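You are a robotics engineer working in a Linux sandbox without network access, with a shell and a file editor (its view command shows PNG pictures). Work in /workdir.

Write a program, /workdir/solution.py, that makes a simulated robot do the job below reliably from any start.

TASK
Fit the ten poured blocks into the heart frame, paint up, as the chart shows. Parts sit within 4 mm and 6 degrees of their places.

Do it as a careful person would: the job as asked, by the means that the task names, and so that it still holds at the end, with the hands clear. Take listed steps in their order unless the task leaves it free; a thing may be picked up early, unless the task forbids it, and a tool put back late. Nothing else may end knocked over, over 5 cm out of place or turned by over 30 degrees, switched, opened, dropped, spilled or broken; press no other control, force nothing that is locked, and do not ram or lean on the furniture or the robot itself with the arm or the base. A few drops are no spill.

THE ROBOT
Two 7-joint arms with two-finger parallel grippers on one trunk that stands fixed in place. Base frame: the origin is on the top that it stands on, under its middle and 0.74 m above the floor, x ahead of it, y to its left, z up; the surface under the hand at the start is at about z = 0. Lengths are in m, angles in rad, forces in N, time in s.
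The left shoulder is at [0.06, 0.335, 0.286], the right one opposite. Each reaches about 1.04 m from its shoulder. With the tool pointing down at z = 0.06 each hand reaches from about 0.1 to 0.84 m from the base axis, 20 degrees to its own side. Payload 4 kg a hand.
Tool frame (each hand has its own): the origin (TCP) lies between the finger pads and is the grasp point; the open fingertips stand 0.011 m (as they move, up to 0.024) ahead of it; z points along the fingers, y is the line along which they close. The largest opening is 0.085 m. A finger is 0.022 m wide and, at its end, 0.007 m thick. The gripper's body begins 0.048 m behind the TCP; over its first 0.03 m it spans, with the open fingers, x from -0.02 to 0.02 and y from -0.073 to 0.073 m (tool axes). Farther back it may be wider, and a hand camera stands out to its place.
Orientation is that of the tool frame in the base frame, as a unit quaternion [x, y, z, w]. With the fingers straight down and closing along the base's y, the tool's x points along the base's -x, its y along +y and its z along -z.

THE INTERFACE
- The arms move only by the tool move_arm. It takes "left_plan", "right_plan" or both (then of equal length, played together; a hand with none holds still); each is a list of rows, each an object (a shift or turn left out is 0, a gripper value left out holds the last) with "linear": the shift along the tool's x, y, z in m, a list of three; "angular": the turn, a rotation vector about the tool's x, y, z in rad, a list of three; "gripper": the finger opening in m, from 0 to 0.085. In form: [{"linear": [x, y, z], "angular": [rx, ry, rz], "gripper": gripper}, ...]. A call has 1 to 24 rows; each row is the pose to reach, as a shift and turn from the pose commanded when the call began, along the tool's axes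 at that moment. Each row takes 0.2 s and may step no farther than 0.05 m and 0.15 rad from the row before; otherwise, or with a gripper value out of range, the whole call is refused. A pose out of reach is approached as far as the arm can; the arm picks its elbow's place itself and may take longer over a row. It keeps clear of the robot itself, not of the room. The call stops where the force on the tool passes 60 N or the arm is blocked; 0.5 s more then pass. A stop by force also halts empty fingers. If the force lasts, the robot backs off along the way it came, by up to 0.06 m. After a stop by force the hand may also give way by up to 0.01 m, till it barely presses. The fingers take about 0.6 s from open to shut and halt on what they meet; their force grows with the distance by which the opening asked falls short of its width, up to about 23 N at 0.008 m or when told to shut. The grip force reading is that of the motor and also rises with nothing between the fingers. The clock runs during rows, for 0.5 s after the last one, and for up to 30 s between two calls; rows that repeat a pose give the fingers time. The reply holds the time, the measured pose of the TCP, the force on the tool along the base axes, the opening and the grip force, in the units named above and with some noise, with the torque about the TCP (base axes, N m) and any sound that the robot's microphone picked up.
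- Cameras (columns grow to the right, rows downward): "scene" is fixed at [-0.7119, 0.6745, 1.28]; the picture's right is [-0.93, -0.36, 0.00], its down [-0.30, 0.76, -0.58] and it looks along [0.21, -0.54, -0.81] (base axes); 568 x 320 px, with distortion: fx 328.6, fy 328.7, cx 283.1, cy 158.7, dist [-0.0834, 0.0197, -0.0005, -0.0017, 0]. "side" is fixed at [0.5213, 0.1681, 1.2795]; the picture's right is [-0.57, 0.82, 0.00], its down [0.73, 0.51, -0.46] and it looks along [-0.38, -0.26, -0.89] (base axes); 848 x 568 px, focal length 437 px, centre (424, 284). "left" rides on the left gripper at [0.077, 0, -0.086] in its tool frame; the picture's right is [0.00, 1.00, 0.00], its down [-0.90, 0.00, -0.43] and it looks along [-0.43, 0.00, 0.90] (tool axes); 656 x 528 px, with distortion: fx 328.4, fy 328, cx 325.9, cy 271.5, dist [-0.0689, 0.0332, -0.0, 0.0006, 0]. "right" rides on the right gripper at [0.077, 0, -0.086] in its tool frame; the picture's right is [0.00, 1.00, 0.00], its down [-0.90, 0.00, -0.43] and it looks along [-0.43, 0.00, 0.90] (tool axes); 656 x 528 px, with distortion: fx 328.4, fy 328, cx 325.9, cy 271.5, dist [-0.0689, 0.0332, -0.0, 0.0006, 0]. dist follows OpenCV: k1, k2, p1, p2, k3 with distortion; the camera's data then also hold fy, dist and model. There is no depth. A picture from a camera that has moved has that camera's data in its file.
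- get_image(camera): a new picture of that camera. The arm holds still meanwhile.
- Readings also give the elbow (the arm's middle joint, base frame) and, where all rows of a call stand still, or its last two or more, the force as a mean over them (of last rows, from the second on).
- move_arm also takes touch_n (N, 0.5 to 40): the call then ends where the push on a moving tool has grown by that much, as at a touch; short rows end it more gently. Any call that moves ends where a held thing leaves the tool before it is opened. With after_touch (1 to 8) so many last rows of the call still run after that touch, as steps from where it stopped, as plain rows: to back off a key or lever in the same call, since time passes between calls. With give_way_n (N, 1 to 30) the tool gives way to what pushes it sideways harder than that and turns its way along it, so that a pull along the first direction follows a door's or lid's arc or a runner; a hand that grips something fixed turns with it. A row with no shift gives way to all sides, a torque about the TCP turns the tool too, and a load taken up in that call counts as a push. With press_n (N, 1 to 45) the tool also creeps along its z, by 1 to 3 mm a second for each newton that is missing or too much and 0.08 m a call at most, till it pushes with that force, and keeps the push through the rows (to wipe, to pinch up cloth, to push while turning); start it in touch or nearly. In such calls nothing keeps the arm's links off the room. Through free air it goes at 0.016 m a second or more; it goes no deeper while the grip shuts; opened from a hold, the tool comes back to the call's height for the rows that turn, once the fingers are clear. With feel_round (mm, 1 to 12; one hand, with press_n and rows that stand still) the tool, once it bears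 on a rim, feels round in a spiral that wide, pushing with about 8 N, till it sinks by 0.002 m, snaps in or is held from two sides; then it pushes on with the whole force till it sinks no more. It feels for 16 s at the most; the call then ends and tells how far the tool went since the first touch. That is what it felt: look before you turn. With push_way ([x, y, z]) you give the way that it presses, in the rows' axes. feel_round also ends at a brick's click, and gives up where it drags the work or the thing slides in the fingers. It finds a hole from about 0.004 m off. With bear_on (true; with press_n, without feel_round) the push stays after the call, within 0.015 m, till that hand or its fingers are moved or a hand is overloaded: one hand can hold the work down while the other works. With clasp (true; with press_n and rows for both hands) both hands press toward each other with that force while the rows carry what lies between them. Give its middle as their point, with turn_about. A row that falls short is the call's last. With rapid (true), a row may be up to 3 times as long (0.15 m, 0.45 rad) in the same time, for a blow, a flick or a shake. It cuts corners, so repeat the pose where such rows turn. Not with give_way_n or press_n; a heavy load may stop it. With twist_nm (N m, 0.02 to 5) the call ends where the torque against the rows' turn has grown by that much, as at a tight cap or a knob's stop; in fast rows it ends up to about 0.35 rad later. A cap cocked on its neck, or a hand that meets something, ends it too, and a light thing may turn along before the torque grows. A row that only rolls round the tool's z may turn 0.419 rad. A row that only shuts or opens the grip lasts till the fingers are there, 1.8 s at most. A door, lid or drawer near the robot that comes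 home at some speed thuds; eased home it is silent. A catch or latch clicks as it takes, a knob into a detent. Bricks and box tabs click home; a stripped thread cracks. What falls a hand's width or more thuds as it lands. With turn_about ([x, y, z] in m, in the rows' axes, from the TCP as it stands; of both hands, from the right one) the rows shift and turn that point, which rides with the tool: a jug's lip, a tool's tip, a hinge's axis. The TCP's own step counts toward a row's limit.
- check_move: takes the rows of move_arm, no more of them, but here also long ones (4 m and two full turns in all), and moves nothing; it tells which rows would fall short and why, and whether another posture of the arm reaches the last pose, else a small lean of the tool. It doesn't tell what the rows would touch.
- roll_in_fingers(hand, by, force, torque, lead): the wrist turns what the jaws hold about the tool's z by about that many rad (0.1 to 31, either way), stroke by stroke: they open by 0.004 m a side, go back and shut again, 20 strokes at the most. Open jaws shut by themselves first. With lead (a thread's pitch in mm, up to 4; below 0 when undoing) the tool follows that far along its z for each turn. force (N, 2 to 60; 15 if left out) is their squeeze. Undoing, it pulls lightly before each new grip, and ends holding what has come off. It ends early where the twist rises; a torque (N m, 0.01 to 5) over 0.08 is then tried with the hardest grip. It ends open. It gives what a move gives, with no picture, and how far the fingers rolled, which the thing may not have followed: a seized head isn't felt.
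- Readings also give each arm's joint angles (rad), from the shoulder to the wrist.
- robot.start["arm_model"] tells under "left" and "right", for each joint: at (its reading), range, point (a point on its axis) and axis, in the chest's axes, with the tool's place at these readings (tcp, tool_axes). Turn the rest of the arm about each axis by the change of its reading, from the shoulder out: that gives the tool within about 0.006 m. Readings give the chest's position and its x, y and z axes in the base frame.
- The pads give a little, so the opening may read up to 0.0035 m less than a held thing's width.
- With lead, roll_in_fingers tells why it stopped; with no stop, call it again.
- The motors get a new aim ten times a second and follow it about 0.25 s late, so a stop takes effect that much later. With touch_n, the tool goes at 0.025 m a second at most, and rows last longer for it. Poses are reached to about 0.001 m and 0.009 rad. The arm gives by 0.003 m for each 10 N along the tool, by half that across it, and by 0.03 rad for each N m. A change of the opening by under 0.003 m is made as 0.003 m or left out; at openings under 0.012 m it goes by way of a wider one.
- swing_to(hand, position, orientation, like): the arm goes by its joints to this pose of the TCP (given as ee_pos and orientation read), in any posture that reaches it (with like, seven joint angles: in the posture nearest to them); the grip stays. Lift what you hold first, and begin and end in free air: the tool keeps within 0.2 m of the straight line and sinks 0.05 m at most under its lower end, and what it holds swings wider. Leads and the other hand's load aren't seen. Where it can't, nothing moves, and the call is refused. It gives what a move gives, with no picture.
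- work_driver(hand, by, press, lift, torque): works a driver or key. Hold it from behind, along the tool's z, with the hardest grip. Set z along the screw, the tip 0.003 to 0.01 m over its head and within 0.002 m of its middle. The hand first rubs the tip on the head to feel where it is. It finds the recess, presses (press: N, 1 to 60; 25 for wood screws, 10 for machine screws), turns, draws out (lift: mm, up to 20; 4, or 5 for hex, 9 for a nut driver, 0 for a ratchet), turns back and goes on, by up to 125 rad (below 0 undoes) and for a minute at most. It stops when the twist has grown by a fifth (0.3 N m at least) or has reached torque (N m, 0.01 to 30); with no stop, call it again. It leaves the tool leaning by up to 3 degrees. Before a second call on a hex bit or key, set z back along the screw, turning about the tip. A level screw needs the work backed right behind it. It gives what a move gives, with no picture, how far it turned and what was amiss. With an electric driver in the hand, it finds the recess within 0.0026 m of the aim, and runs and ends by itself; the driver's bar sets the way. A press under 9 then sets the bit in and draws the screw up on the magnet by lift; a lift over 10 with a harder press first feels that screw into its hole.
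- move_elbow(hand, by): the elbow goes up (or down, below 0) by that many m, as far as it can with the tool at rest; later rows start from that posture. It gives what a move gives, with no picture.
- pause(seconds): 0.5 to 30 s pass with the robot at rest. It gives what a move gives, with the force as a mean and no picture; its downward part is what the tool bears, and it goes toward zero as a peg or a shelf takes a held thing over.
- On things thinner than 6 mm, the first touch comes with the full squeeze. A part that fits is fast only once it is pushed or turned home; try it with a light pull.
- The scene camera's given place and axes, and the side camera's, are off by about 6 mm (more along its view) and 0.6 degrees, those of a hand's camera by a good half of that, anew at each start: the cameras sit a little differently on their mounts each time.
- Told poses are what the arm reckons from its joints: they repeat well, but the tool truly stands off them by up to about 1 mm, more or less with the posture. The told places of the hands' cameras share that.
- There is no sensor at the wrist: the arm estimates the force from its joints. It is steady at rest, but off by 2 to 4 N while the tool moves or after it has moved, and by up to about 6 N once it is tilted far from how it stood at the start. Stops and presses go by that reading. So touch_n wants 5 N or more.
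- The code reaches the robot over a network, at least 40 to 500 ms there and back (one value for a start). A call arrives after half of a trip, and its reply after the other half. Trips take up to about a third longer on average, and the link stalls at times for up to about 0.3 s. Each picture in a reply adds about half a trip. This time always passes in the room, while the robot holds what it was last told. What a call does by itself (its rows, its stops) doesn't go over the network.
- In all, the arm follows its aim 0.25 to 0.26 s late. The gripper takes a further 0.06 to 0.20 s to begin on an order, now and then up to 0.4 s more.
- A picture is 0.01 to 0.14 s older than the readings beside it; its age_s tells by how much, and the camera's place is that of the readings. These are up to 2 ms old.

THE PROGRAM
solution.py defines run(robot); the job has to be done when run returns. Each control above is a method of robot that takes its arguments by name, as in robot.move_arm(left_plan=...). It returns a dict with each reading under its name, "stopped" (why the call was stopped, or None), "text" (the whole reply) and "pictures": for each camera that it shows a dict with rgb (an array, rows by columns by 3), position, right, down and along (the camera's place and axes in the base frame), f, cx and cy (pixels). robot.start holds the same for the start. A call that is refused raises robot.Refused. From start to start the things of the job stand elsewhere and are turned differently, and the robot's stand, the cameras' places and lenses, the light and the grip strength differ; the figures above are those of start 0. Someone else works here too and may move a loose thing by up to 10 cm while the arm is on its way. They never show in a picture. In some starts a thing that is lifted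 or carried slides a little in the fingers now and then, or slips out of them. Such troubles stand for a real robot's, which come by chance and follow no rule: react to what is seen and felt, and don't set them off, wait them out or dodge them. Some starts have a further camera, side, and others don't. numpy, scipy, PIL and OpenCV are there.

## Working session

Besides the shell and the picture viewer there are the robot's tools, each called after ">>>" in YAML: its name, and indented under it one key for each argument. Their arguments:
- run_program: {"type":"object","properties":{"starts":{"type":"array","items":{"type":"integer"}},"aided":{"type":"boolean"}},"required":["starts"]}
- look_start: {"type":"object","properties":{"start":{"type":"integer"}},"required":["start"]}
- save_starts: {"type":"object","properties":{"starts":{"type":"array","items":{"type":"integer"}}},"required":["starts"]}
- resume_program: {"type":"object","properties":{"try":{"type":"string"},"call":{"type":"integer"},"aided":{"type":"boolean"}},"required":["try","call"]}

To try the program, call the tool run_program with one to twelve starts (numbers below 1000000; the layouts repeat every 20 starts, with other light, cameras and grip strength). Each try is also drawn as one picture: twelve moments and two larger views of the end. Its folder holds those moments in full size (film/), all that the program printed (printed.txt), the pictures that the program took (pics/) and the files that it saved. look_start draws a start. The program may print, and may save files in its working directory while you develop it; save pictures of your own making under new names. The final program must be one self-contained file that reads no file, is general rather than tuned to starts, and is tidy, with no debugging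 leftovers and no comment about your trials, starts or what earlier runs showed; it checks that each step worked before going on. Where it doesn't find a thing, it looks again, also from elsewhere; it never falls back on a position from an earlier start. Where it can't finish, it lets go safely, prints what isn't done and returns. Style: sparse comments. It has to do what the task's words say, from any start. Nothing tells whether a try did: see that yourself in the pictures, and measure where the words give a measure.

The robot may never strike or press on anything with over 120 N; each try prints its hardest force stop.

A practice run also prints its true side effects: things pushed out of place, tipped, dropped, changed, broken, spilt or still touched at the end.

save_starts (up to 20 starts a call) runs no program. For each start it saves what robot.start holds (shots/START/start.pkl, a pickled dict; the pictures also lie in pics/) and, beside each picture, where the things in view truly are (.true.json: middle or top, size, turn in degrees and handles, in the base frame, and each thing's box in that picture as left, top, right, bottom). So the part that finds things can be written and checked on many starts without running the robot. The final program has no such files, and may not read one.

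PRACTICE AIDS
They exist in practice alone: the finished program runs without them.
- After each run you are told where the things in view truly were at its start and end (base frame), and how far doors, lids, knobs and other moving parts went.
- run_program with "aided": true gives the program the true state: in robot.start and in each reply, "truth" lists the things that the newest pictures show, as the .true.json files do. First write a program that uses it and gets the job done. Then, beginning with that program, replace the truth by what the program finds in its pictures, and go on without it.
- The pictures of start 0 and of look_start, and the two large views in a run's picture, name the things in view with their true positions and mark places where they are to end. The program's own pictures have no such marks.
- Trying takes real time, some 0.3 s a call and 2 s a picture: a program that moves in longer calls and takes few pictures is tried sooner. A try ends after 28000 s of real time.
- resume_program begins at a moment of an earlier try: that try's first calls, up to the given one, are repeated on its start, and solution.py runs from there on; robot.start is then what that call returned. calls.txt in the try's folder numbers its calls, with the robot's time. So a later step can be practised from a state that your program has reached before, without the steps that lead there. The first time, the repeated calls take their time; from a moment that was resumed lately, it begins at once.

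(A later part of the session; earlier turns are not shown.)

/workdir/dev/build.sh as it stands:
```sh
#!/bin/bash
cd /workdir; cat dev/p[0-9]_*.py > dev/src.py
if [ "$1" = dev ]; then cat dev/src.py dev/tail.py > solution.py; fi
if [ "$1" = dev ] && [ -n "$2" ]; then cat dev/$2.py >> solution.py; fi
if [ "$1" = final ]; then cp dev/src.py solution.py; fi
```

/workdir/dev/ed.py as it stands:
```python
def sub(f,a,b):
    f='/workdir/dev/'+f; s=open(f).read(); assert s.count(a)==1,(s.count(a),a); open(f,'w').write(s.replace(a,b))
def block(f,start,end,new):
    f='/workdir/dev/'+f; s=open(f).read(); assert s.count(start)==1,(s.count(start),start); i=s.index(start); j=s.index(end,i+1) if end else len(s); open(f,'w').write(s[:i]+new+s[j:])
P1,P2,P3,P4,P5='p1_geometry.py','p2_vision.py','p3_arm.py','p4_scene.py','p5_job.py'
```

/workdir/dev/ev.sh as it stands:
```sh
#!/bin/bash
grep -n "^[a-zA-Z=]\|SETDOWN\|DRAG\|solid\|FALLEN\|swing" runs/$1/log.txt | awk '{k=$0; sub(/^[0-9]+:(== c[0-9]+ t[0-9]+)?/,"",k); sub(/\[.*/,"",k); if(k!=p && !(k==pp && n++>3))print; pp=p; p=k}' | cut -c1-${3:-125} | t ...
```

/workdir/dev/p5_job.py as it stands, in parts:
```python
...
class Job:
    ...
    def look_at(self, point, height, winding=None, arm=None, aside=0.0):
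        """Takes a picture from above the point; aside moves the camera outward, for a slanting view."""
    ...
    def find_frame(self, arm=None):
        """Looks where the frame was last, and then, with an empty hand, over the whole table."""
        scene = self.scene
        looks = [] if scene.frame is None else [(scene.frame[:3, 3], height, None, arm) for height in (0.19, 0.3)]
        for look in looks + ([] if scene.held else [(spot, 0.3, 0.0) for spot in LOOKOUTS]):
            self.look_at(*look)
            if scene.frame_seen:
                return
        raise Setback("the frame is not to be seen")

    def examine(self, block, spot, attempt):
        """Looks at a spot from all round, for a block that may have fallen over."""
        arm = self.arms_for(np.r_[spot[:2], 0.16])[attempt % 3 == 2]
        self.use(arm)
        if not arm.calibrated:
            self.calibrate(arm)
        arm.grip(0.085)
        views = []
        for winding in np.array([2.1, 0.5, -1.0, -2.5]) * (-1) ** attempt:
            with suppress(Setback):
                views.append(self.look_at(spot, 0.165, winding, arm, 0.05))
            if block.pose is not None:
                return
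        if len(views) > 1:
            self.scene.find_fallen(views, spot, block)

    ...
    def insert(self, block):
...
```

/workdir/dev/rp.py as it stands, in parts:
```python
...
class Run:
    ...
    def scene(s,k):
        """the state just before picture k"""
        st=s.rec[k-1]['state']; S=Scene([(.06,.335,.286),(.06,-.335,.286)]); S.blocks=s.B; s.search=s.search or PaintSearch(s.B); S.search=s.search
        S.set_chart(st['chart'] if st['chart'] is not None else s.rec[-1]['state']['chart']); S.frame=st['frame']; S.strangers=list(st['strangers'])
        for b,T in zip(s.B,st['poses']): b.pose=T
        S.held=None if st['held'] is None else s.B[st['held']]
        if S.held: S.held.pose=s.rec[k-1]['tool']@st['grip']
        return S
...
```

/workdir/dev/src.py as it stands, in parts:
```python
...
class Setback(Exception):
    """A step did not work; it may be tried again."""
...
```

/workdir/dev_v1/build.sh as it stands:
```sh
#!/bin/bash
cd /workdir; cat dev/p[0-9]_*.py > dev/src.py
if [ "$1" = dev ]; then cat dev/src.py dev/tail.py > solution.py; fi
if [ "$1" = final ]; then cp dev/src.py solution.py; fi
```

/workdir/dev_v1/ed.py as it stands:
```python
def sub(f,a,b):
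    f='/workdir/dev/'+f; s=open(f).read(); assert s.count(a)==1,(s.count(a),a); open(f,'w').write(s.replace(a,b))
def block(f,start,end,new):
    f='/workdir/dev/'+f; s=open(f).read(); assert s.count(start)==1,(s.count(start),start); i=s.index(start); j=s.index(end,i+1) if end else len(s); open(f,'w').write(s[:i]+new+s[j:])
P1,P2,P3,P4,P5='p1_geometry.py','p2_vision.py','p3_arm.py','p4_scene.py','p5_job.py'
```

```bash
cd /workdir && cat dev/p2_vision.py dev/p2_x_solid.py
```

```text
Fit = namedtuple("Fit", "pose score seen spread")


def warm_share(rgb):
    return (rgb[..., 0] - rgb[..., 1]) / (rgb.sum(-1) + 30)


class View:
    """A hand camera's picture, with the camera's pose and the place of the fingers in it."""

    def __init__(self, picture, mount, tool, opening):
        self.rgb = np.asarray(picture["rgb"], np.float32)[..., :3]
        self.pose = tool @ mount
        self.f = np.array([picture["f"], picture.get("fy", picture["f"])])
        self.middle = np.array([picture["cx"], picture["cy"]])
        self.dist = np.array(picture.get("dist", np.zeros(5)), float)
        self.tool = tool
        inside = np.pad(np.ones(np.subtract(self.rgb.shape[:2], 4), np.uint8), 2)
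        self.free = self.hide(inside, [apply(tool, part) for part in finger_parts(opening)], 5)

    def rays(self, pixels):
        K = np.array([[self.f[0], 0, self.middle[0]], [0, self.f[1], self.middle[1]], [0, 0, 1]])
        flat = cv2.undistortPoints(np.asarray(pixels, float).reshape(-1, 1, 2), K, self.dist)[:, 0]
        return (at_z(flat, 1) @ self.pose[:3, :3].T).reshape(np.shape(pixels)[:-1] + (3,))

    def on_level(self, pixels, z):
        rays = self.rays(pixels)
        return self.pose[:3, 3] + rays * (z - self.pose[2, 3]) / np.minimum(rays[..., 2:], -1e-3)

    def project(self, points):
        q = apply(inv(self.pose), points)
        x, y = np.clip(np.moveaxis(q[..., :2] / np.maximum(q[..., 2:], 1e-4), -1, 0), -2, 2)
        k1, k2, p1, p2, k3 = self.dist
        r2 = x * x + y * y
        rim = np.minimum(r2, 2.2)
        gain = 1 + rim * (k1 + rim * (k2 + rim * k3))
        bent = np.stack([x * gain + 2 * p1 * x * y + p2 * (r2 + 2 * x * x),
                         y * gain + 2 * p2 * x * y + p1 * (r2 + 2 * y * y)], -1)
        return (bent * self.f + self.middle).astype(np.float32)

    def sample(self, pixels, image=None):
        image = self.rgb if image is None else image
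        return cv2.remap(image, pixels[..., 0], pixels[..., 1], cv2.INTER_LINEAR)

    def pixel_size(self, T):
        return max(apply(inv(self.pose), T[:3, 3])[2], 0.05) / self.f[0]

    def hide(self, mask, solids, margin=2):
        """The mask without the silhouettes of these sets of points."""
        mask = mask.copy()
        for points in solids:
            if apply(inv(self.pose), points)[:, 2].max() > 0.02:
                hull = cv2.convexHull(np.round(self.project(points)).astype(np.int32))
                cv2.fillConvexPoly(mask, hull, 0)
                cv2.polylines(mask, [hull], True, 0, margin)
        return mask

    def cast(self):
        return np.percentile(warm_share(self.rgb)[self.free > 0], 35)

    def redness(self):
        r, g, b = np.moveaxis(cv2.GaussianBlur(self.rgb, (0, 0), 0.8), -1, 0)
        return np.clip(((r - g) - 1.5 * np.maximum(g - b, 0)) / (r + 15) * 4 - 0.8, 0, 1)


def plane_motion(view, T, points):
    """How points of the plane T seem to move in it (n x 2 x 6) when T moves by a small twist."""
    x, y = points.T
    eye = apply(inv(T), view.pose[:3, 3])
    o, i = np.zeros(len(x)), np.ones(len(x))
    motion = np.stack([np.c_[i, o, o, o, o, -y], np.c_[o, i, o, o, o, x]], 1)
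    return motion + ((points - eye[:2]) / eye[2])[:, :, None] * np.c_[o, o, i, y, -x, o][:, None]


def step_toward(T, prior, sigma, J, misfit, weight):
    """One Gauss-Newton step; gives the new pose and its standard deviations."""
    H = (J.T * weight) @ J + np.diag(1 / sigma ** 2)
    step = np.linalg.solve(H, (J.T * weight) @ misfit - to_twist(inv(prior) @ T) / sigma ** 2)
    return T @ from_twist(step), step, np.sqrt(np.diag(inv(H)))


def fit_edges(view, prior, sigma, points, normals, mask, reaches, contrast):
    """Fits a flat outline to the first edges met from its pale side, to which the normals point."""
    T, spread = prior, sigma
    pixel = view.pixel_size(T)
    ahead = normals[:, ::-1] * [1, -1]
    for reach in reaches:
        reach = max(reach, 2 * pixel)
        s = np.arange(reach + 2 * pixel, -reach - 2 * pixel, -pixel / 2)
        lines = points[:, None] + normals[:, None] * s[:, None]
        profile = sum(view.sample(view.project(apply(T, lines + ahead[:, None] * k * pixel))) for k in (-1.5, 0, 1.5))
        profile = cv2.GaussianBlur(profile, (7, 1), 1.0)
        rate = norm(np.gradient(profile, axis=1), axis=2) * 2 / (norm(profile[:, :3].mean(1), axis=1)[:, None] + 30)
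        peaks = (rate[:, 3:-3] > contrast) & (rate[:, 3:-3] >= rate[:, 2:-4]) & (rate[:, 3:-3] > rate[:, 4:-2])
        k, n = peaks.argmax(1) + 3, np.arange(len(points))
        before, top, after = rate[n, k - 1], rate[n, k], rate[n, k + 1]
        offset = s[k] - pixel / 4 * (before - after) / np.minimum(before - 2 * top + after, -1e-9)
        seen = view.sample(view.project(apply(T, lines[:, [0, len(s) // 2 - 2]])), mask).min(1) > 0
        found = seen & peaks.any(1)
        if found.sum() < 20:
            return Fit(prior, 0.0, seen.mean(), sigma)
        J = np.einsum("ni,nij->nj", normals[found], plane_motion(view, T, points[found]))
        misfit = offset[found]
        for scale in (reach / 2, reach / 4, reach / 6):
            weight = 1 / (1 + (misfit / max(scale, pixel / 3)) ** 2) ** 2 / pixel ** 2
            T, step, spread = step_toward(T, prior, sigma, J, misfit, weight)
            misfit = misfit - J @ step
    return Fit(T, (np.abs(misfit) < 0.8 * pixel).sum() / seen.sum(), seen.mean(), spread)


def soften(image, mask, sigma):
    """Gaussian blur within a mask."""
    blurred = cv2.GaussianBlur(np.dstack([image * mask[..., None], mask]), (0, 0), sigma, borderType=cv2.BORDER_CONSTANT)
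    return blurred[..., :-1] / (blurred[..., -1:] + 1e-6)


def fit_paint(view, block, prior, sigma, mask, start=None):
    """Fits a block's top to the picture by its paint; the score is their band-passed correlation."""
    T, score, seen, spread = prior if start is None else start, 0.0, 0.0, sigma
    pixel = view.pixel_size(T)
    stages = [(0, 2.0, 6), (0, 1.0, 4)] + [(1, 1.2, 5)] * int(pixel < 0.8 * MM)
    for level, smooth, rounds in stages:
        cell, points = Block.CELLS[level], block.grids[level]
        inner = block.depths[level] > 1.2 * MM + pixel
        for _ in range(rounds):
            pixels = view.project(apply(T, points))
            rgb = view.sample(pixels)
            used = inner & (view.sample(pixels, mask) > 0) & (rgb.min(2) < 245)
            seen = used.sum() / inner.sum()
            if seen < 0.25 or apply(inv(T), view.pose[:3, 3])[2] < 0.02:
                return Fit(prior, 0.0, seen, sigma)
            m = used.astype(np.float32)
            wanted = soften(block.paint[level], m, np.hypot(smooth, pixel / cell))
            got = soften(rgb, m, np.hypot(smooth, 0.5 * MM / cell))
            both = np.dstack([wanted, got])
            wanted, got = np.split(both - soften(both, m, 4 * smooth), 2, 2)
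            sums = soften(np.dstack([(wanted * wanted).sum(2), (got * got).sum(2)]), m, 5 * MM / cell)
            mean = sums[used].mean(0) + 1e-3
            gain = np.sqrt((sums[..., 1] + 0.2 * mean[1]) / (sums[..., 0] + 0.2 * mean[0]))
            got = got / gain[..., None]
            score = (wanted * got)[used].sum() / (norm(wanted[used]) * norm(got[used]) + 1e-6)
            slope = np.stack(np.gradient(wanted, cell, axis=(1, 0)), -1)[used]
            misfit = (wanted - got)[used]
            energy = soften(((wanted - got) ** 2).sum(2, keepdims=True), m, 2 * smooth)[used][:, 0]
            noise = np.sqrt(energy.mean()) + 0.5
            weight = np.repeat(1 / (1 + energy / (2 * noise) ** 2), 3) / (noise * 6 * smooth) ** 2
            J = (slope @ plane_motion(view, T, points[used])).reshape(-1, 6)
            T, step, spread = step_toward(T, prior, sigma, J, misfit.ravel(), weight)
            if np.abs(step * [1, 1, 1, 0.04, 0.04, 0.04]).max() < 0.06 * cell * smooth:
                break
        if score < 0.4:
            break
    return Fit(T, float(score), seen, spread)


class PaintSearch:
    """Finds blocks round a spot by trying each one's paint at all turns and shifts."""
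    CELL, HALF, SHIFT, TURNS = 2 * MM, 29, 12, 48

    def __init__(self, blocks):
        span = np.arange(-self.HALF, self.HALF + 1) * self.CELL
        self.yaws = np.arange(self.TURNS) * 2 * np.pi / self.TURNS
        self.masks, self.paints = {}, {}
        for block in blocks:
            cells = np.array([apply(pose(yaw=-yaw), grid(span, span))[..., :2] for yaw in self.yaws])
            cells = ((cells - block.grids[0][0, 0]) / Block.CELLS[0]).astype(np.float32).reshape(self.TURNS, -1, 2)
            inner = (block.depths[0] > 1.5 * MM).astype(np.float32)
            mask = (cv2.remap(inner, cells, None, cv2.INTER_LINEAR) > 0.9).astype(np.float32)
            paint = cv2.remap(soften(block.paint[0], inner, 2.0), cells, None, cv2.INTER_LINEAR) * mask[..., None]
            paint -= mask[..., None] * paint.sum(1, keepdims=True) / mask.sum(1)[:, None, None]
            paint = np.moveaxis(paint, 2, 1).reshape(self.TURNS, -1)
            self.masks[block], self.paints[block] = mask, paint / norm(paint, axis=1, keepdims=True)

    def guesses(self, view, spot, blocks, count=2):
        """The best (score, block, pose) of each block whose top is level with the spot."""
        span = np.arange(-2 * (self.HALF + self.SHIFT), 2 * (self.HALF + self.SHIFT) + 2) * self.CELL / 2
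        patch = view.sample(view.project(apply(pose(spot), grid(span, span))))
        patch = cv2.GaussianBlur(patch, (0, 0), 1.6)[::2, ::2]
        side, shifts = 2 * self.HALF + 1, 2 * self.SHIFT + 1
        windows = sliding_window_view(patch, (side, side), (0, 1)).reshape(shifts ** 2, 3, -1)
        squares = (windows ** 2).sum(1)
        found = []
        for block in blocks:
            mask = self.masks[block]
            sums = (windows.reshape(-1, side ** 2) @ mask.T).reshape(shifts ** 2, 3, -1)
            energy = squares @ mask.T - (sums ** 2).sum(1) / mask.sum(1) + 100 * mask.sum(1)
            match = windows.reshape(shifts ** 2, -1) @ self.paints[block].T / np.sqrt(energy)
            for _ in range(count):
                at, turn = np.unravel_index(match.argmax(), match.shape)
                shift = (np.array([at % shifts, at // shifts]) - self.SHIFT) * self.CELL
                found.append((match[at, turn], block, pose(spot + np.r_[shift, 0], self.yaws[turn])))
                match[:, np.abs(wrap(self.yaws - self.yaws[turn])) < 0.5] = -1
        return found


def frame_edges():
    heart, outward = along(OPENING, 4 * MM, 4 * MM)
    border, inward = along(FRAME_OUTLINE, 4 * MM, 12 * MM)
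    return np.vstack([heart, border]), np.vstack([outward, -inward])


def fit_frame(view, prior, mask, loose, rough=False):
    """Fits the frame's top; loose scales the leeway in height and tilt, rough searches farther."""
    sigma = np.array([0.01, 0.01, 0.7 * MM * loose, 0.003 * loose, 0.003 * loose, 0.1])
    reaches = np.array([12, 9, 6, 3, 1.5, 1] if rough else [5, 2.5, 1, 0.8]) * MM
    return fit_edges(view, levelled(prior, FRAME_TOP), sigma, *frame_edges(), mask, reaches, 0.03)


def search_frame(view, free, solids, loose):
    """Looks for a pale, colourless plate with a coloured heart in it, and with these solids on it."""
    cell = 4 * MM
    xs, ys = np.arange(-0.05, 0.75, cell), np.arange(-0.7, 0.7, cell)
    pixels = view.project(apply(pose((0, 0, FRAME_TOP)), grid(xs, ys)))
    rgb = view.sample(pixels, cv2.GaussianBlur(view.rgb, (0, 0), 1.0))
    seen = view.sample(pixels, free) > 0
    if seen.sum() < 2000:
        return None
    warmth = (rgb[..., 0] - rgb[..., 2]) / (rgb.sum(2) + 20)
    table = np.median(warmth[seen])
    pale = (np.clip((table - warmth) / 0.04, -1, 1) * seen * (rgb.sum(2) > 120)).astype(np.float32)
    span = np.arange(-38, 39) * cell
    heart, plate = outside(OPENING, grid(span, span)) < 0, outside(FRAME_OUTLINE, grid(span, span))
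    shape = np.where(heart, -1.0, np.where(plate < 0, 1.0, -0.7 * (plate < 0.02))).astype(np.float32)
    guesses = []
    for degrees in range(0, 360, 4):
        turned = cv2.warpAffine(shape, cv2.getRotationMatrix2D((38, 38), -degrees, 1), shape.shape)
        _, best, _, (i, j) = cv2.minMaxLoc(cv2.matchTemplate(pale, turned, cv2.TM_CCORR))
        guesses.append((best, pose((xs[i + 38], ys[j + 38], FRAME_TOP), np.radians(degrees))))
    guesses.sort(key=lambda guess: -guess[0])
    fits = [fit_frame(view, T, view.hide(free, [apply(T, solid) for solid in solids]), loose, True)
            for _, T in guesses[:6]]
    best = max(fits, key=lambda fit: fit.score)
    return best if best.score > 0.7 and best.seen > 0.35 else None


def chart_pose(x, y, yaw):
    return pose((x, y, CHART_HEART_Z), yaw - np.pi / 2, 0, CHART_SLOPE)


def search_chart(view):
    """Looks for a large red heart on a leaning card that faces the robot."""
    red = cv2.GaussianBlur(view.redness(), (0, 0), 2) - 0.3
    red[view.free == 0] = 0
    cells = grid(*[np.arange(-0.12, 0.121, 0.012)] * 2).reshape(-1, 2)
    distance = outside(heart_outline(WALL_GAP), cells)
    near = (distance > -0.03) & (distance < 0.02)
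    cells, sign = cells[near] * CHART_SCALE, np.where(distance[near] < 0, 1.0, -1.5)

    def best_of(xs, ys, yaws):
        places = at_z(grid(xs, ys).reshape(-1, 2), 0)
        scores = np.array([view.sample(view.project(places[:, None] + apply(chart_pose(0, 0, yaw), cells)), red) @ sign
                           for yaw in yaws])
        turn, at = np.unravel_index(scores.argmax(), scores.shape)
        return places[at, 0], places[at, 1], yaws[turn], scores.max()

    x, y, yaw, _ = best_of(np.arange(0.3, 0.9, 0.012), np.arange(-0.55, 0.55, 0.012), np.linspace(-0.2, 0.2, 3))
    fine = np.linspace(-1, 1, 21)
    x, y, yaw, score = best_of(x + 0.02 * fine, y + 0.02 * fine, yaw + 0.15 * fine)
    return score / np.abs(sign).sum(), chart_pose(x, y, yaw)


def fit_chart(view, prior, blocks):
    """Fits first the drawn heart's outline, then all its cuts."""
    sigma = np.array([0.02, 0.02, 0.02, 0.1, 0.1, 0.1])
    points, normals = along(heart_outline(WALL_GAP + CHART_LINE), 2 * MM, 3 * MM)
    rough = fit_edges(view, prior, sigma, points * CHART_SCALE, normals, view.free,
                      np.array([12, 9, 6, 3, 1.5]) * MM, 0.08)
    drawn = [(b.home[:2, 3], *along(b.outline, 2 * MM, 3 * MM)) for b in blocks]
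    points = np.vstack([(home + p - n * CHART_LINE) * CHART_SCALE for home, p, n in drawn])
    normals = np.vstack([n for _, _, n in drawn])
    return rough._replace(pose=fit_edges(view, rough.pose, sigma, points, normals, view.free, [0.8 * MM] * 2, 0.08).pose)


def read_paint(view, chart, blocks):
    for block in blocks:
        block.paint = [view.sample(view.project(apply(chart, (points + block.home[:2, 3]) * CHART_SCALE)))
                       for points in block.grids]


WOOD = 0.9
TONES = np.array([0, WOOD, 1.7, 2.5])


def tone(rgb, cast=0.0):
    """About 0 for grey things and the table, 1 for bare wood and 2.5 for red paint."""
    return np.log1p(np.maximum(warm_share(rgb) - cast, 0) / 0.04)


def alike(a, b):
    return np.exp(-((a - b) / (0.45 + 0.15 * b)) ** 2)


def skin(block, step):
    """Points all over a block, with their normals and tones."""
    cap = within(block.outline, step)
    sides, outward = wall(block.outline, block.height, step)
    points = np.vstack([at_z(cap, 0), at_z(cap, -block.height), sides])
    normals = np.vstack([np.repeat([[0, 0, 1], [0, 0, -1]], len(cap), 0), outward])
    inner = (block.depths[0] > 1.2 * MM).astype(np.float32)
    paint = tone(soften(block.paint[0], inner, 1.0))
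    i, j = np.round((points[:, :2] - 1.5 * MM * normals[:, :2] - block.grids[0][0, 0]) / Block.CELLS[0]).astype(int).T
    painted = paint[np.clip(j, 0, len(paint) - 1), np.clip(i, 0, paint.shape[1] - 1)]
    return points, normals, np.where(points[:, 2] > -DRIP, painted, WOOD)


def creases(block, step):
    """Points on a block's edges, with the normals of the two faces that meet there and the edges' directions."""
    rim, outward = (at_z(part, 0) for part in along(block.outline, step))
    up = np.tile([0, 0, 1.0], (len(rim), 1))
    ahead = np.cross(up, outward)
    parts = [(rim, outward, up, ahead), (rim - up * DRIP, outward, outward, ahead), (rim - up * block.height, outward, -up, ahead)]
    ways = np.roll(block.outline, -1, 0) - block.outline
    normals = at_z(ways[:, ::-1] * [1, -1] / norm(ways, axis=1)[:, None], 0)
    sharp = (normals * np.roll(normals, 1, 0)).sum(1) < 0.95
    parts += [(at_z(block.outline[sharp], -z), normals[sharp], np.roll(normals, 1, 0)[sharp], up[:sharp.sum()])
              for z in np.arange(step / 2, block.height, step)]
    return [np.vstack(column) for column in zip(*parts)]


class SolidSearch:
    """Finds how a block lies, whichever way up, by its tones and edges in pictures from all round.

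    Each picture is laid flat on one level plane, and compared with the known things drawn on it too.
    """
    CELL, SIZE, LEVEL, WAYS = 1 * MM, 300, 0.035, 6
    # Rounds of the search: poses kept, copies of each, blur in cells, spacing of points in mm, tries.
    ROUNDS = ((3000, 1, 5, 7, 7), (900, 1, 3.5, 5, 10), (250, 1, 2.2, 4, 16), (40, 2, 1.3, 3, 24),
              (6, 4, 0.9, 2, 30), (1, 24, 0.6, 2, 25))

    def __init__(self, views, spot, points, tones):
        self.spot, self.corner = spot, spot[:2] - self.SIZE * self.CELL / 2
        self.eyes = [view.pose[:3, 3] for view in views]
        self.ground = self.draw(np.r_[spot[:2], 1e3], points, tones)[0]
        cells = self.corner + grid(*[np.arange(self.SIZE) * self.CELL] * 2)
        self.heights, self.gains, self.news = [], [], []
        for view, eye in zip(views, self.eyes):
            pixels = view.project(apply(pose((0, 0, self.LEVEL)), cells))
            rgb = view.sample(pixels, cv2.GaussianBlur(view.rgb, (0, 0), 0.7))
            free = view.sample(pixels, view.free) > 0
            seen = tone(rgb, view.cast())
            height, known = self.draw(eye, points, tones)
            explained = alike(seen, known)
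            dy, dx = np.gradient(np.log(rgb + 25), axis=(0, 1))
            angles = (np.arange(self.WAYS) + 0.5) * np.pi / self.WAYS
            edges = [np.tanh(norm(dy * np.cos(a) - dx * np.sin(a), axis=2) / 0.12) for a in angles]
            edges = [e - cv2.GaussianBlur(e, (0, 0), 4) for e in edges]
            self.gains.append(np.float32([alike(seen, t) - explained for t in TONES] + edges) * free)
            self.heights.append(np.where(free, height, 1).ravel())
            self.news.append(np.float32((1 - explained) * (seen > 0.4) * free))

    def index(self, eye, points):
        xy = eye[:2] + (points[..., :2] - eye[:2]) * ((eye[2] - self.LEVEL) / np.maximum(eye[2] - points[..., 2:], 0.01))
        cell = np.clip(((xy - self.corner) / self.CELL + 0.5).astype(np.int32), 0, self.SIZE - 1)
        return cell[..., 1] * self.SIZE + cell[..., 0]

    def draw(self, eye, points, tones):
        """The height and the tone of the known things, as seen from the eye."""
        order = np.argsort(points[:, 2])
        image = np.zeros((self.SIZE ** 2, 2), np.float32)
        image[self.index(eye, points[order])] = np.c_[points[:, 2], tones][order]
        return image.T.reshape(2, self.SIZE, self.SIZE)

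    def starts(self, rng, count):
        """Places at which all the pictures show something unknown."""
        places = np.vstack([at_z(self.spot[:2] + grid(*[np.arange(-0.1, 0.101, 0.005)] * 2).reshape(-1, 2), z)
                            for z in np.arange(0.01, 0.09, 0.006)])
        news = [np.where(height[cells] < 1, cv2.GaussianBlur(new, (0, 0), 6).ravel()[cells], 0.2) + 0.02
                for eye, new, height in zip(self.eyes, self.news, self.heights) for cells in [self.index(eye, places)]]
        odds = np.exp(5 * np.log(news).mean(0)) * (places[:, 2] > self.ground.ravel()[self.index(np.r_[self.spot[:2], 1e3], places)])
        return rng.choice(places, count, p=odds / odds.sum()) + rng.normal(0, 0.005, (count, 3))

    def merits(self, model, gains, turns, places):
        """For each pose: the area explained, the edge length met, the area sunk in things, the mean edge strength."""
        (points, normals, tones), (rims, lefts, rights, ways), step = model
        R = np.float32(turns.as_matrix().transpose(0, 2, 1))
        at, rim_at, ways = points @ R + np.float32(places[:, None]), rims @ R + np.float32(places[:, None]), ways @ R
        kinds = np.abs(tones[:, None] - TONES).argmin(1) * self.SIZE ** 2
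        area = length = in_view = 0
        for eye, gain, height in zip(self.eyes, gains, self.heights):
            toward = np.einsum("nij,nj->ni", R, eye - places) / (eye[2] - places[:, 2:])
            cells = self.index(np.float32(eye), at)
            weight = np.maximum(toward @ normals.T, 0) * (at[..., 2] > height[cells] - 3 * MM)
            area += (weight * gain[kinds + cells]).sum(1)
            cells = self.index(np.float32(eye), rim_at)
            flat = ways[..., :2] + ways[..., 2:] * ((places[:, :2] - eye[:2]) / (eye[2] - places[:, 2:]))[:, None]
            way = (np.arctan2(flat[..., 1], flat[..., 0]) * self.WAYS / np.pi + self.WAYS).astype(int) % self.WAYS
            weight = (np.maximum(toward @ lefts.T, toward @ rights.T) > 0.08) * (rim_at[..., 2] > height[cells] - 3 * MM)
            weight = weight * np.hypot(flat[..., 0], flat[..., 1])
            length += (weight * gain[(len(TONES) + way) * self.SIZE ** 2 + cells]).sum(1)
            in_view += weight.sum(1)
        ground = cv2.erode(self.ground, np.ones((4, 4))).ravel()[self.index(np.r_[self.spot[:2], 1e3], at)]
        sunk = np.clip((ground - at[..., 2]) / (4 * MM) - 0.25, 0, 1).sum(1)
        return np.array([area * step ** 2 / len(self.eyes), length * step / len(self.eyes), sunk * step ** 2, length / (in_view + 40)])

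    def fit(self, block):
        """Climbs from many random poses; gives the best one's mean edge strength, and that pose."""
        rng = np.random.default_rng(0)
        count = self.ROUNDS[0][0]
        turns, places, score = Rotation.from_quat(rng.normal(size=(count, 4))), self.starts(rng, count), np.zeros(count)
        for count, copies, blur, step, tries in self.ROUNDS:
            kept = np.repeat(np.argsort(-score)[:count], copies)
            turns, places = turns[kept], places[kept]
            surface, edges = ([np.float32(part) for part in parts(block, step * MM)] for parts in (skin, creases))
            surface[0] -= block.centre
            edges[0] -= block.centre
            model = surface, edges, step
            gains = [np.ravel([cv2.GaussianBlur(layer, (0, 0), blur) for layer in gain]) for gain in self.gains]
            weights = np.array([1, 12 * blur ** 0.6, -0.7, 0])
            score = weights @ self.merits(model, gains, turns, places)
            for _ in range(tries):
                size = blur * rng.uniform(0.2, 1.3, (len(kept), 1))
                new_turns = Rotation.from_rotvec(rng.normal(0, 0.045, places.shape) * size) * turns
                new_places = places + rng.normal(0, 0.9 * MM, places.shape) * size
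                new = weights @ self.merits(model, gains, new_turns, new_places)
                better = (new > score)[:, None]
                turns = Rotation.from_quat(np.where(better, new_turns.as_quat(), turns.as_quat()))
                places, score = np.where(better, new_places, places), np.maximum(new, score)
        best = score.argmax()
        T = from_twist(np.r_[places[best], turns[best].as_rotvec()]) @ pose(-block.centre)
        return self.merits(model, gains, turns, places)[3, best], T
```

```bash
cd /workdir && python3 - <<'E'
import sys; sys.path.insert(0,'dev')
from ed import *
sub(P5,'''            self.look_at(*look)
            if scene.frame_seen:
                return
        raise Setback("the frame is not to be seen")''','''            with suppress(Setback):
                self.look_at(*look)
                if scene.frame_seen:
                    return
        raise Setback("the frame is not to be seen")''')
E
dev/build.sh dev h_tumble && python3 -c "import solution" && python3 dev/t_plan.py 2>&1 | tail -15; rm -f log.txt
```

```text
    right c1.3 w35 o56 (280 -323 65 | -0.73 0.57 -0.56) (313 -239 55 | -0.73 -0.80 0.00) risk 0.4 tilt 0.12 rest 0.00 5.1s
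8 face 3 [ 1. -0.  0.]
    right c1.5 w42 o63 (262 -344 42 | -4.01 -0.65 0.00) (342 -318 61 | -4.80 0.80 0.00) risk 0.4 tilt 1.57 rest 1.57 1.5s
8 face 4 [-1.  0.  0.]
    right c1.9 w42 o63 (266 -350 39 | -4.01 -0.85 0.00) (317 -292 64 | -4.80 0.72 0.00) risk 0.0 tilt 1.57 rest 1.57 1.6s
8 face 5 [-0.  1.  0.]
    left c2.2 w42 o63 (250 -330 81 | 3.84 0.00 0.00) (315 -268 69 | 5.41 0.00 -0.85) risk 2.5 tilt 0.72 rest 0.00 4.8s
9 face 1 [0. 0. 1.]
    right c1.9 w35 o56 (270 -352 47 | -4.01 -0.85 0.00) (248 -241 64 | -3.23 0.60 0.55) risk 0.1 tilt 1.61 rest 1.57 1.9s
9 face 2 [ 1. -0.  0.]
    right c1.9 w42 o63 (267 -351 40 | -4.01 -0.85 0.00) (342 -339 72 | -4.80 0.79 0.00) risk 1.2 tilt 1.57 rest 1.57 1.5s
9 face 3 [-1.  0.  0.]
    left c2.4 w42 o63 (250 -330 48 | 2.27 0.00 0.00) (284 -273 43 | 2.27 0.00 1.01) risk 7.4 tilt 0.56 rest 0.00 1.3s
9 face 4 [-0.45  0.89  0.  ]
    left c2.1 w42 o63 (250 -330 75 | 4.31 0.00 0.00) (319 -277 64 | 5.09 -0.00 -0.89) risk 2.6 tilt 0.68 rest 0.00 3.0s
```

>>> run_program:
  starts: [0,2,3,6,9,11]

```text
start 0: the program ran to its end; ended at 1543 s after 777 calls; force stops 0; side effects: none; picture: runs/017_start0/film.png
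truly, at the start (base frame, m): heart frame middle [0.368, -0.21, 0.015], turned -89.0 degrees; low poured block middle [0.455, -0.499, 0.01], turned 166.0 degrees; medium poured block middle [0.221, 0.171, 0.016], turned -110.0 degrees; medium poured block middle [0.374, -0.555, 0.016], turned -150.0 degrees; medium poured block middle [0.367, -0.036, 0.016], turned 33.0 degrees; tall poured block middle [0.22, -0.533, 0.021], turned 31.0 degrees; tall poured block middle [0.253, 0.0, 0.021], turned 22.0 degrees; medium poured block middle [0.198, -0.219, 0.016], turned -139.0 degrees; medium poured block middle [0.46, -0.012, 0.016], turned 109.0 degrees; medium poured block middle [0.3, -0.466, 0.016], turned 18.0 degrees; low poured block middle [0.546, 0.095, 0.01], turned -70.0 degrees; heart chart middle [0.631, -0.199, 0.133], turned -90.0 degrees
truly, at the end (base frame, m): heart frame middle [0.368, -0.21, 0.015], turned -89.0 degrees; low poured block middle [0.393, -0.137, 0.03], turned -90.0 degrees; medium poured block middle [0.338, -0.173, 0.036], turned -89.0 degrees; medium poured block middle [0.39, -0.174, 0.036], turned -89.0 degrees; medium poured block middle [0.427, -0.173, 0.036], turned -89.0 degrees; tall poured block middle [0.256, -0.42, 0.018], turned 65.0 degrees; tall poured block middle [0.405, -0.21, 0.041], turned -90.0 degrees; medium poured block middle [0.338, -0.248, 0.036], turned -90.0 degrees; medium poured block middle [0.384, -0.247, 0.036], turned -89.0 degrees; medium poured block middle [0.424, -0.247, 0.036], turned -89.0 degrees; low poured block middle [0.394, -0.282, 0.03], turned -89.0 degrees; purple collar middle [0.333, -0.755, 0.006], turned -90.0 degrees; yellow collar middle [0.268, -0.76, 0.006], turned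 -90.0 degrees; steel stopper middle [0.411, -0.756, 0.04], turned -90.0 degrees; heart chart middle [0.631, -0.199, 0.133], turned -90.0 degrees; steel stopper middle [0.475, -0.756, 0.04], turned -90.0 degrees

lower right medium block: tossed
TOSS table 8 (246.1 24.8 111.6 | 1.855 -0.268 1.02)
upper tall block: tossed
TOSS table 9 (218.4 -532.6 121.3 | -4.301 -0.013 -0.89)
lower tall block: tossed
Traceback (most recent call last):
RuntimeError: practice watchdog

robot time 1543 real 2001 cpu 190 pics 186

start 2: the program ran to its end; ended at 1366 s after 755 calls; force stops 0; side effects: none; picture: runs/017_start2/film.png
truly, at the start (base frame, m): heart frame middle [0.388, -0.176, 0.015], turned 13.0 degrees; low poured block middle [0.44, -0.405, 0.01], turned -32.0 degrees; medium poured block middle [0.135, -0.008, 0.016], turned -121.0 degrees; medium poured block middle [0.294, -0.531, 0.016], turned 60.0 degrees; medium poured block middle [0.273, 0.007, 0.016], turned 37.0 degrees; tall poured block middle [0.094, -0.454, 0.021], turned -1.0 degrees; tall poured block middle [0.164, 0.119, 0.021], turned -139.0 degrees; medium poured block middle [0.499, -0.518, 0.016], turned 130.0 degrees; medium poured block middle [0.276, 0.097, 0.016], turned 67.0 degrees; medium poured block middle [0.341, -0.443, 0.016], turned -139.0 degrees; low poured block middle [0.516, 0.131, 0.01], turned 167.0 degrees; heart chart middle [0.632, -0.2, 0.133], turned -90.0 degrees
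truly, at the end (base frame, m): heart frame middle [0.388, -0.176, 0.015], turned 13.0 degrees; low poured block middle [0.311, -0.166, 0.03], turned 11.0 degrees; medium poured block middle [0.358, -0.212, 0.036], turned 12.0 degrees; medium poured block middle [0.349, -0.161, 0.036], turned 13.0 degrees; medium poured block middle [0.34, -0.126, 0.036], turned 12.0 degrees; tall poured block middle [0.33, -0.456, 0.018], turned -30.0 degrees; tall poured block middle [0.381, -0.139, 0.041], turned 13.0 degrees; medium poured block middle [0.43, -0.198, 0.036], turned 13.0 degrees; medium poured block middle [0.421, -0.153, 0.036], turned 12.0 degrees; medium poured block middle [0.412, -0.114, 0.036], turned 13.0 degrees; low poured block middle [0.453, -0.136, 0.03], turned 12.0 degrees; purple collar middle [0.333, -0.755, 0.006], turned -90.0 degrees; steel stopper middle [0.411, -0.756, 0.04], turned -90.0 degrees; yellow collar middle [0.268, -0.76, 0.006], turned -90.0 degrees; steel stopper middle [0.475, -0.756, 0.04], turned -90.0 degrees; drilled block middle [0.443, -0.785, 0.019], turned -90.0 degrees
-476.7 118.7 | -5.781 -0.129 1.04)
lower tall block: tossed
Traceback (most recent call last):
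<run_path>.Setback: tossed

During handling of the above exception, another exception occurred:

Traceback (most recent call last):
RuntimeError: practice watchdog

robot time 1366 real 2001 cpu 162 pics 193

start 3: the program ran to its end; ended at 1331 s after 761 calls; force stops 0; side effects: none; picture: runs/017_start3/film.png
truly, at the start (base frame, m): heart frame middle [0.39, -0.202, 0.015], turned -90.0 degrees; low poured block middle [0.488, -0.407, 0.01], turned -12.0 degrees; medium poured block middle [0.217, 0.139, 0.016], turned -47.0 degrees; medium poured block middle [0.332, -0.438, 0.016], turned 71.0 degrees; medium poured block middle [0.203, -0.173, 0.016], turned 75.0 degrees; tall poured block middle [0.191, -0.483, 0.021], turned -52.0 degrees; tall poured block middle [0.393, -0.042, 0.021], turned 89.0 degrees; medium poured block middle [0.172, -0.353, 0.016], turned 13.0 degrees; medium poured block middle [0.144, 0.031, 0.016], turned -6.0 degrees; medium poured block middle [0.308, -0.367, 0.016], turned 167.0 degrees; low poured block middle [0.419, 0.148, 0.01], turned -136.0 degrees; heart chart middle [0.619, -0.125, 0.133], turned -90.0 degrees
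truly, at the end (base frame, m): heart frame middle [0.39, -0.202, 0.015], turned -90.0 degrees; low poured block middle [0.415, -0.129, 0.03], turned -90.0 degrees; medium poured block middle [0.361, -0.165, 0.036], turned -90.0 degrees; medium poured block middle [0.411, -0.165, 0.036], turned -91.0 degrees; medium poured block middle [0.449, -0.167, 0.036], turned -90.0 degrees; tall poured block middle [0.191, -0.126, 0.021], turned -90.0 degrees; tall poured block middle [0.428, -0.202, 0.041], turned -90.0 degrees; medium poured block middle [0.361, -0.238, 0.036], turned -90.0 degrees; medium poured block middle [0.407, -0.239, 0.036], turned -90.0 degrees; medium poured block middle [0.447, -0.239, 0.036], turned -90.0 degrees; low poured block middle [0.415, -0.274, 0.03], turned -90.0 degrees; heart chart middle [0.619, -0.125, 0.133], turned -90.0 degrees
 block: tossed
TOSS table 9 (289.2 -422.8 118.5 | -1.409 0.075 -1.03)
lower tall block: tossed
lower tall block: the block is not in its place
lower tall block: there is no room for the block
Traceback (most recent call last):
RuntimeError: practice watchdog

robot time 1331 real 2001 cpu 163 pics 189

start 6: the program ran to its end; ended at 1384 s after 775 calls; force stops 0; side effects: none; picture: runs/017_start6/film.png
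truly, at the start (base frame, m): heart frame middle [0.402, -0.107, 0.015], turned -92.0 degrees; low poured block middle [0.507, -0.391, 0.01], turned 177.0 degrees; medium poured block middle [0.223, 0.148, 0.016], turned -149.0 degrees; medium poured block middle [0.376, -0.451, 0.016], turned -6.0 degrees; medium poured block middle [0.377, 0.228, 0.016], turned 42.0 degrees; tall poured block middle [0.257, -0.378, 0.021], turned 46.0 degrees; tall poured block middle [0.12, 0.009, 0.021], turned 13.0 degrees; medium poured block middle [0.139, -0.18, 0.016], turned 138.0 degrees; medium poured block middle [0.476, 0.254, 0.016], turned 146.0 degrees; medium poured block middle [0.331, -0.279, 0.016], turned 16.0 degrees; low poured block middle [0.427, 0.085, 0.01], turned -40.0 degrees; heart chart middle [0.629, -0.043, 0.133], turned -91.0 degrees
truly, at the end (base frame, m): heart frame middle [0.402, -0.107, 0.015], turned -92.0 degrees; low poured block middle [0.43, -0.035, 0.03], turned -92.0 degrees; medium poured block middle [0.374, -0.069, 0.036], turned -92.0 degrees; medium poured block middle [0.425, -0.071, 0.036], turned -92.0 degrees; medium poured block middle [0.462, -0.072, 0.036], turned -93.0 degrees; tall poured block middle [0.224, -0.117, 0.018], turned 118.0 degrees; tall poured block middle [0.439, -0.109, 0.041], turned -92.0 degrees; medium poured block middle [0.371, -0.143, 0.036], turned -92.0 degrees; medium poured block middle [0.417, -0.145, 0.036], turned -91.0 degrees; medium poured block middle [0.457, -0.146, 0.036], turned -92.0 degrees; low poured block middle [0.424, -0.18, 0.03], turned -92.0 degrees; heart chart middle [0.629, -0.043, 0.133], turned -91.0 degrees
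eft medium block: tossed
TOSS frame 7 (359.2 -159.5 105.8 | 2.863 0.005 0.00)
lower right medium block: tossed
TOSS table 9 (319.2 -316.1 144.4 | -1.552 -0.933 -0.10)
lower tall block: tossed
Traceback (most recent call last):
RuntimeError: practice watchdog

robot time 1384 real 2000 cpu 172 pics 189

start 9: the program ran to its end; ended at 1149 s after 678 calls; force stops 0; side effects: none; picture: runs/017_start9/film.png
truly, at the start (base frame, m): heart frame middle [0.328, -0.122, 0.015], turned -114.0 degrees; low poured block middle [0.535, -0.435, 0.01], turned -21.0 degrees; medium poured block middle [0.24, 0.083, 0.016], turned 80.0 degrees; medium poured block middle [0.29, -0.342, 0.016], turned -174.0 degrees; medium poured block middle [0.337, 0.133, 0.016], turned 146.0 degrees; tall poured block middle [0.373, -0.38, 0.021], turned -163.0 degrees; tall poured block middle [0.135, -0.049, 0.021], turned 174.0 degrees; medium poured block middle [0.188, -0.337, 0.016], turned 173.0 degrees; medium poured block middle [0.15, 0.108, 0.016], turned 75.0 degrees; medium poured block middle [0.298, -0.481, 0.016], turned 52.0 degrees; low poured block middle [0.429, 0.11, 0.01], turned -16.0 degrees; heart chart middle [0.582, -0.15, 0.133], turned -90.0 degrees
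truly, at the end (base frame, m): heart frame middle [0.328, -0.122, 0.015], turned -114.0 degrees; low poured block middle [0.381, -0.066, 0.03], turned -114.0 degrees; medium poured block middle [0.317, -0.076, 0.036], turned -114.0 degrees; medium poured block middle [0.363, -0.097, 0.036], turned -115.0 degrees; medium poured block middle [0.397, -0.112, 0.036], turned -114.0 degrees; tall poured block middle [0.373, -0.38, 0.021], turned -163.0 degrees; tall poured block middle [0.135, -0.049, 0.021], turned 174.0 degrees; medium poured block middle [0.287, -0.144, 0.036], turned -114.0 degrees; medium poured block middle [0.329, -0.163, 0.036], turned -113.0 degrees; medium poured block middle [0.365, -0.178, 0.036], turned -114.0 degrees; low poured block middle [0.322, -0.199, 0.03], turned -114.0 degrees; heart chart middle [0.574, -0.148, 0.133], turned -92.0 degrees; steel stopper middle [0.361, -0.706, 0.04], turned -90.0 degrees; purple collar middle [0.283, -0.705, 0.006], turned -90.0 degrees; yellow collar middle [0.218, -0.71, 0.006], turned -90.0 degrees; steel stopper middle [0.425, -0.706, 0.04], turned -90.0 degrees
thing on the way down
lower right medium block: the fingers met something on the way down
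middle right medium block: the block is not in its place
lower right medium block: the fingers met something on the way down
Not done: upper tall block, lower tall block
robot time 1149 real 1619 cpu 134 pics 183

start 11: the program ran to its end; ended at 1280 s after 716 calls; force stops 0; side effects: none; picture: runs/017_start11/film.png
truly, at the start (base frame, m): heart frame middle [0.384, -0.079, 0.015], turned -90.0 degrees; low poured block middle [0.466, -0.308, 0.01], turned -28.0 degrees; medium poured block middle [0.153, 0.136, 0.016], turned 4.0 degrees; medium poured block middle [0.153, -0.283, 0.016], turned -158.0 degrees; medium poured block middle [0.367, 0.089, 0.016], turned 68.0 degrees; tall poured block middle [0.35, -0.307, 0.021], turned 73.0 degrees; tall poured block middle [0.197, -0.121, 0.021], turned -174.0 degrees; medium poured block middle [0.241, -0.389, 0.016], turned -9.0 degrees; medium poured block middle [0.196, -0.034, 0.016], turned 63.0 degrees; medium poured block middle [0.254, -0.27, 0.016], turned 56.0 degrees; low poured block middle [0.426, 0.202, 0.01], turned -19.0 degrees; heart chart middle [0.633, -0.092, 0.133], turned -90.0 degrees
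truly, at the end (base frame, m): heart frame middle [0.384, -0.079, 0.015], turned -90.0 degrees; low poured block middle [0.409, -0.006, 0.03], turned -90.0 degrees; medium poured block middle [0.356, -0.042, 0.036], turned -89.0 degrees; medium poured block middle [0.406, -0.041, 0.036], turned -90.0 degrees; medium poured block middle [0.443, -0.041, 0.036], turned -90.0 degrees; tall poured block middle [0.351, -0.307, 0.021], turned 74.0 degrees; tall poured block middle [0.432, -0.077, 0.059], turned -90.0 degrees; medium poured block middle [0.354, -0.116, 0.036], turned -89.0 degrees; medium poured block middle [0.401, -0.116, 0.036], turned -90.0 degrees; medium poured block middle [0.441, -0.116, 0.036], turned -90.0 degrees; low poured block middle [0.41, -0.151, 0.03], turned -90.0 degrees; heart chart middle [0.633, -0.092, 0.133], turned -90.0 degrees; yellow collar middle [0.268, -0.66, 0.006], turned -90.0 degrees; steel stopper middle [0.411, -0.656, 0.04], turned -90.0 degrees; purple collar middle [0.333, -0.655, 0.006], turned -90.0 degrees; red collar middle [0.278, -0.725, 0.006], turned -90.0 degrees
435 -0.063 0.94)
middle right medium block: tossed
TOSS table 7 (303.7 -397.3 104.0 | -1.594 -0.250 -1.03)
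lower right medium block: tossed
TOSS frame 8 (434.8 -83.7 117.5 | 3.018 0.003 0.00)
Traceback (most recent call last):
RuntimeError: practice watchdog

robot time 1280 real 2000 cpu 189 pics 148
```

```bash
cd /workdir; dev/ev.sh 017_start9 110 130
```

```text
18:== c11 t20 block 1 right low block [430.49 111.45  20.  ]
36:right low block: the fingers did not close on the block's faces
41:== c31 t56 block 1 right low block [525.15 133.48  20.63]
51:TOSS frame 1 (325.2 -203.2 84.9 | -3.714 0.006 0.00)
55:right low block: tossed
61:== c48 t80 block 1 right low block [ 325.57 -196.9    45.86]
69:  SETDOWN risk 0.0 tilt 0.00 rest tilt 0.00 [389.27  49.59  20.  ]
79:== c61 t102 block 1 right low block [389.71  49.08  20.74]
102:== c76 t124 block 0 left low block [ 540.96 -434.     20.  ]
113:TOSS table 0 (540.6 -455.5 120.1 | -5.206 -0.967 0.45)
117:left low block: tossed
123:== c92 t148 block 0 left low block None
135:  FALLEN? pic30 4 [ 505.35 -403.68   31.  ]
136:  solid left low block 0.27 [ 519.72 -386.14   20.9 ] tilt 91 low 0.0
138:== c110 t180 block 0 left low block [ 510.59 -382.12   17.55]
147:  SETDOWN risk 2.4 tilt 0.80 rest tilt 0.00 [ 511.77 -482.34   20.  ]
157:== c123 t212 block 0 left low block None
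160:== c126 t216 block 0 left low block [ 511.87 -480.51   20.13]
184:== c142 t244 block 2 upper left medium block [334.28 128.92  31.22]
195:TOSS frame 2 (402.5 -130.0 105.6 | -0.461 -0.362 -0.60)
199:upper left medium block: tossed
205:== c158 t268 block 2 upper left medium block [ 416.48 -159.22   60.45]
228:== c172 t291 block 5 upper right medium block [ 292.21 -478.43   31.03]
253:== c190 t326 block 6 middle right medium block [150.91 109.96  31.02]
264:TOSS frame 6 (333.7 -177.3 107.2 | -3.345 0.005 0.00)
268:middle right medium block: tossed
274:== c207 t353 block 6 middle right medium block None
286:  FALLEN? pic58 4 [289.65 -95.41  31.  ]
287:  solid middle right medium block 0.27 [ 305.41 -114.91   38.61] tilt 89 low 20.6
289:== c224 t380 block 6 middle right medium block [ 298.7  -100.93   38.95]
299:  SETDOWN risk 3.4 tilt 0.56 rest tilt 0.00 [345.75 143.28  31.  ]
309:== c239 t421 block 6 middle right medium block None
312:== c242 t424 block 6 middle right medium block [345.34 144.46  31.26]
336:== c257 t448 block 3 middle left medium block [ 288.52 -342.75   31.05]
360:TOSS table 3 (295.1 -348.9 101.4 | 1.325 1.092 0.49)
364:middle left medium block: tossed
370:== c285 t495 block 3 middle left medium block None
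376:== c292 t510 block 3 middle left medium block [ 290.76 -413.59   30.93]
400:== c307 t534 block 4 lower left medium block [227.54  84.97  31.3 ]
411:TOSS frame 4 (350.7 -81.1 106.0 | -0.495 0.001 0.00)
415:lower left medium block: tossed
421:== c324 t561 block 4 lower left medium block None
433:  FALLEN? pic87 4 [315.79 -78.9   31.  ]
434:  solid lower left medium block 0.28 [301.1  -99.24  36.26] tilt 90 low 20.3
436:== c340 t584 block 4 lower left medium block [295.58 -83.7   40.07]
445:  SETDOWN risk 5.4 tilt 0.56 rest tilt 0.00 [328.58  95.72  31.  ]
455:== c354 t625 block 4 lower left medium block None
458:== c357 t629 block 4 lower left medium block [329.53  95.15  31.08]
482:== c372 t654 block 7 lower right medium block [ 183.76 -345.45   31.01]
493:  SETDOWN risk 0.0 tilt 0.00 rest tilt 0.00 [ 259.8  -299.44   31.  ]
503:== c388 t691 block 7 lower right medium block [ 261.08 -297.62   30.81]
514:TOSS frame 7 (296.3 -126.3 106.0 | 2.615 0.002 0.00)
518:lower right medium block: tossed
524:== c405 t719 block 7 lower right medium block None
532:== c416 t736 block 7 lower right medium block [ 280.42 -141.16   45.41]
539:lower right medium block: the fingers met something on the way down
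544:== c423 t749 block 7 lower right medium block None
552:== c433 t762 block 7 lower right medium block [ 281.01 -140.19   43.29]
559:lower right medium block: the fingers met something on the way down
564:== c440 t774 block 7 lower right medium block None
572:== c450 t786 block 7 lower right medium block [ 281.71 -144.61   44.38]
579:lower right medium block: the fingers met something on the way down
584:== c457 t799 block 7 lower right medium block None
592:== c467 t812 block 7 lower right medium block [ 283.19 -144.59   41.92]
599:lower right medium block: the fingers met something on the way down
604:== c474 t824 block 7 lower right medium block None
612:== c484 t837 block 5 upper right medium block [ 369.63 -177.65   50.7 ]
626:upper right medium block: there is no room for the block
630:  SETDOWN risk 0.0 tilt 0.00 rest tilt 0.00 [ 266.96 -299.24   31.  ]
643:== c505 t867 block 6 middle right medium block [ 330.23 -158.31   51.07]
666:== c520 t889 block 7 lower right medium block [ 282.63 -151.13   44.81]
673:lower right medium block: the fingers met something on the way down
678:== c527 t901 block 7 lower right medium block None
686:== c538 t920 block 7 lower right medium block [ 282.01 -149.66   45.26]
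692:lower right medium block: the fingers met something on the way down
697:== c545 t933 block 7 lower right medium block None
705:== c555 t946 block 6 middle right medium block [ 332.62 -162.7    51.23]
728:middle right medium block: the block is not in its place
733:== c573 t972 block 6 middle right medium block [ 334.39 -161.94   51.01]
756:== c588 t994 block 7 lower right medium block [ 282.12 -147.91   43.84]
763:lower right medium block: the fingers met something on the way down
768:== c595 t1005 block 7 lower right medium block None
780:  FALLEN? pic164 4 [ 256.35 -141.48   31.  ]
781:  solid lower right medium block 0.31 [ 285.43 -129.66   39.08] tilt 91 low 19.9
783:== c612 t1033 block 7 lower right medium block [ 291.55 -144.9    37.5 ]
791:  SETDOWN risk 3.4 tilt 0.60 rest tilt 0.00 [226.32  82.44  31.  ]
801:== c625 t1068 block 7 lower right medium block None
804:== c628 t1072 block 6 middle right medium block [ 333.74 -160.73   50.58]
829:== c644 t1096 block 5 upper right medium block [ 268.07 -300.71   31.24]
853:== c659 t1118 block 7 lower right medium block [220.47  75.19  30.8 ]
883:Not done: upper tall block, lower tall block
```

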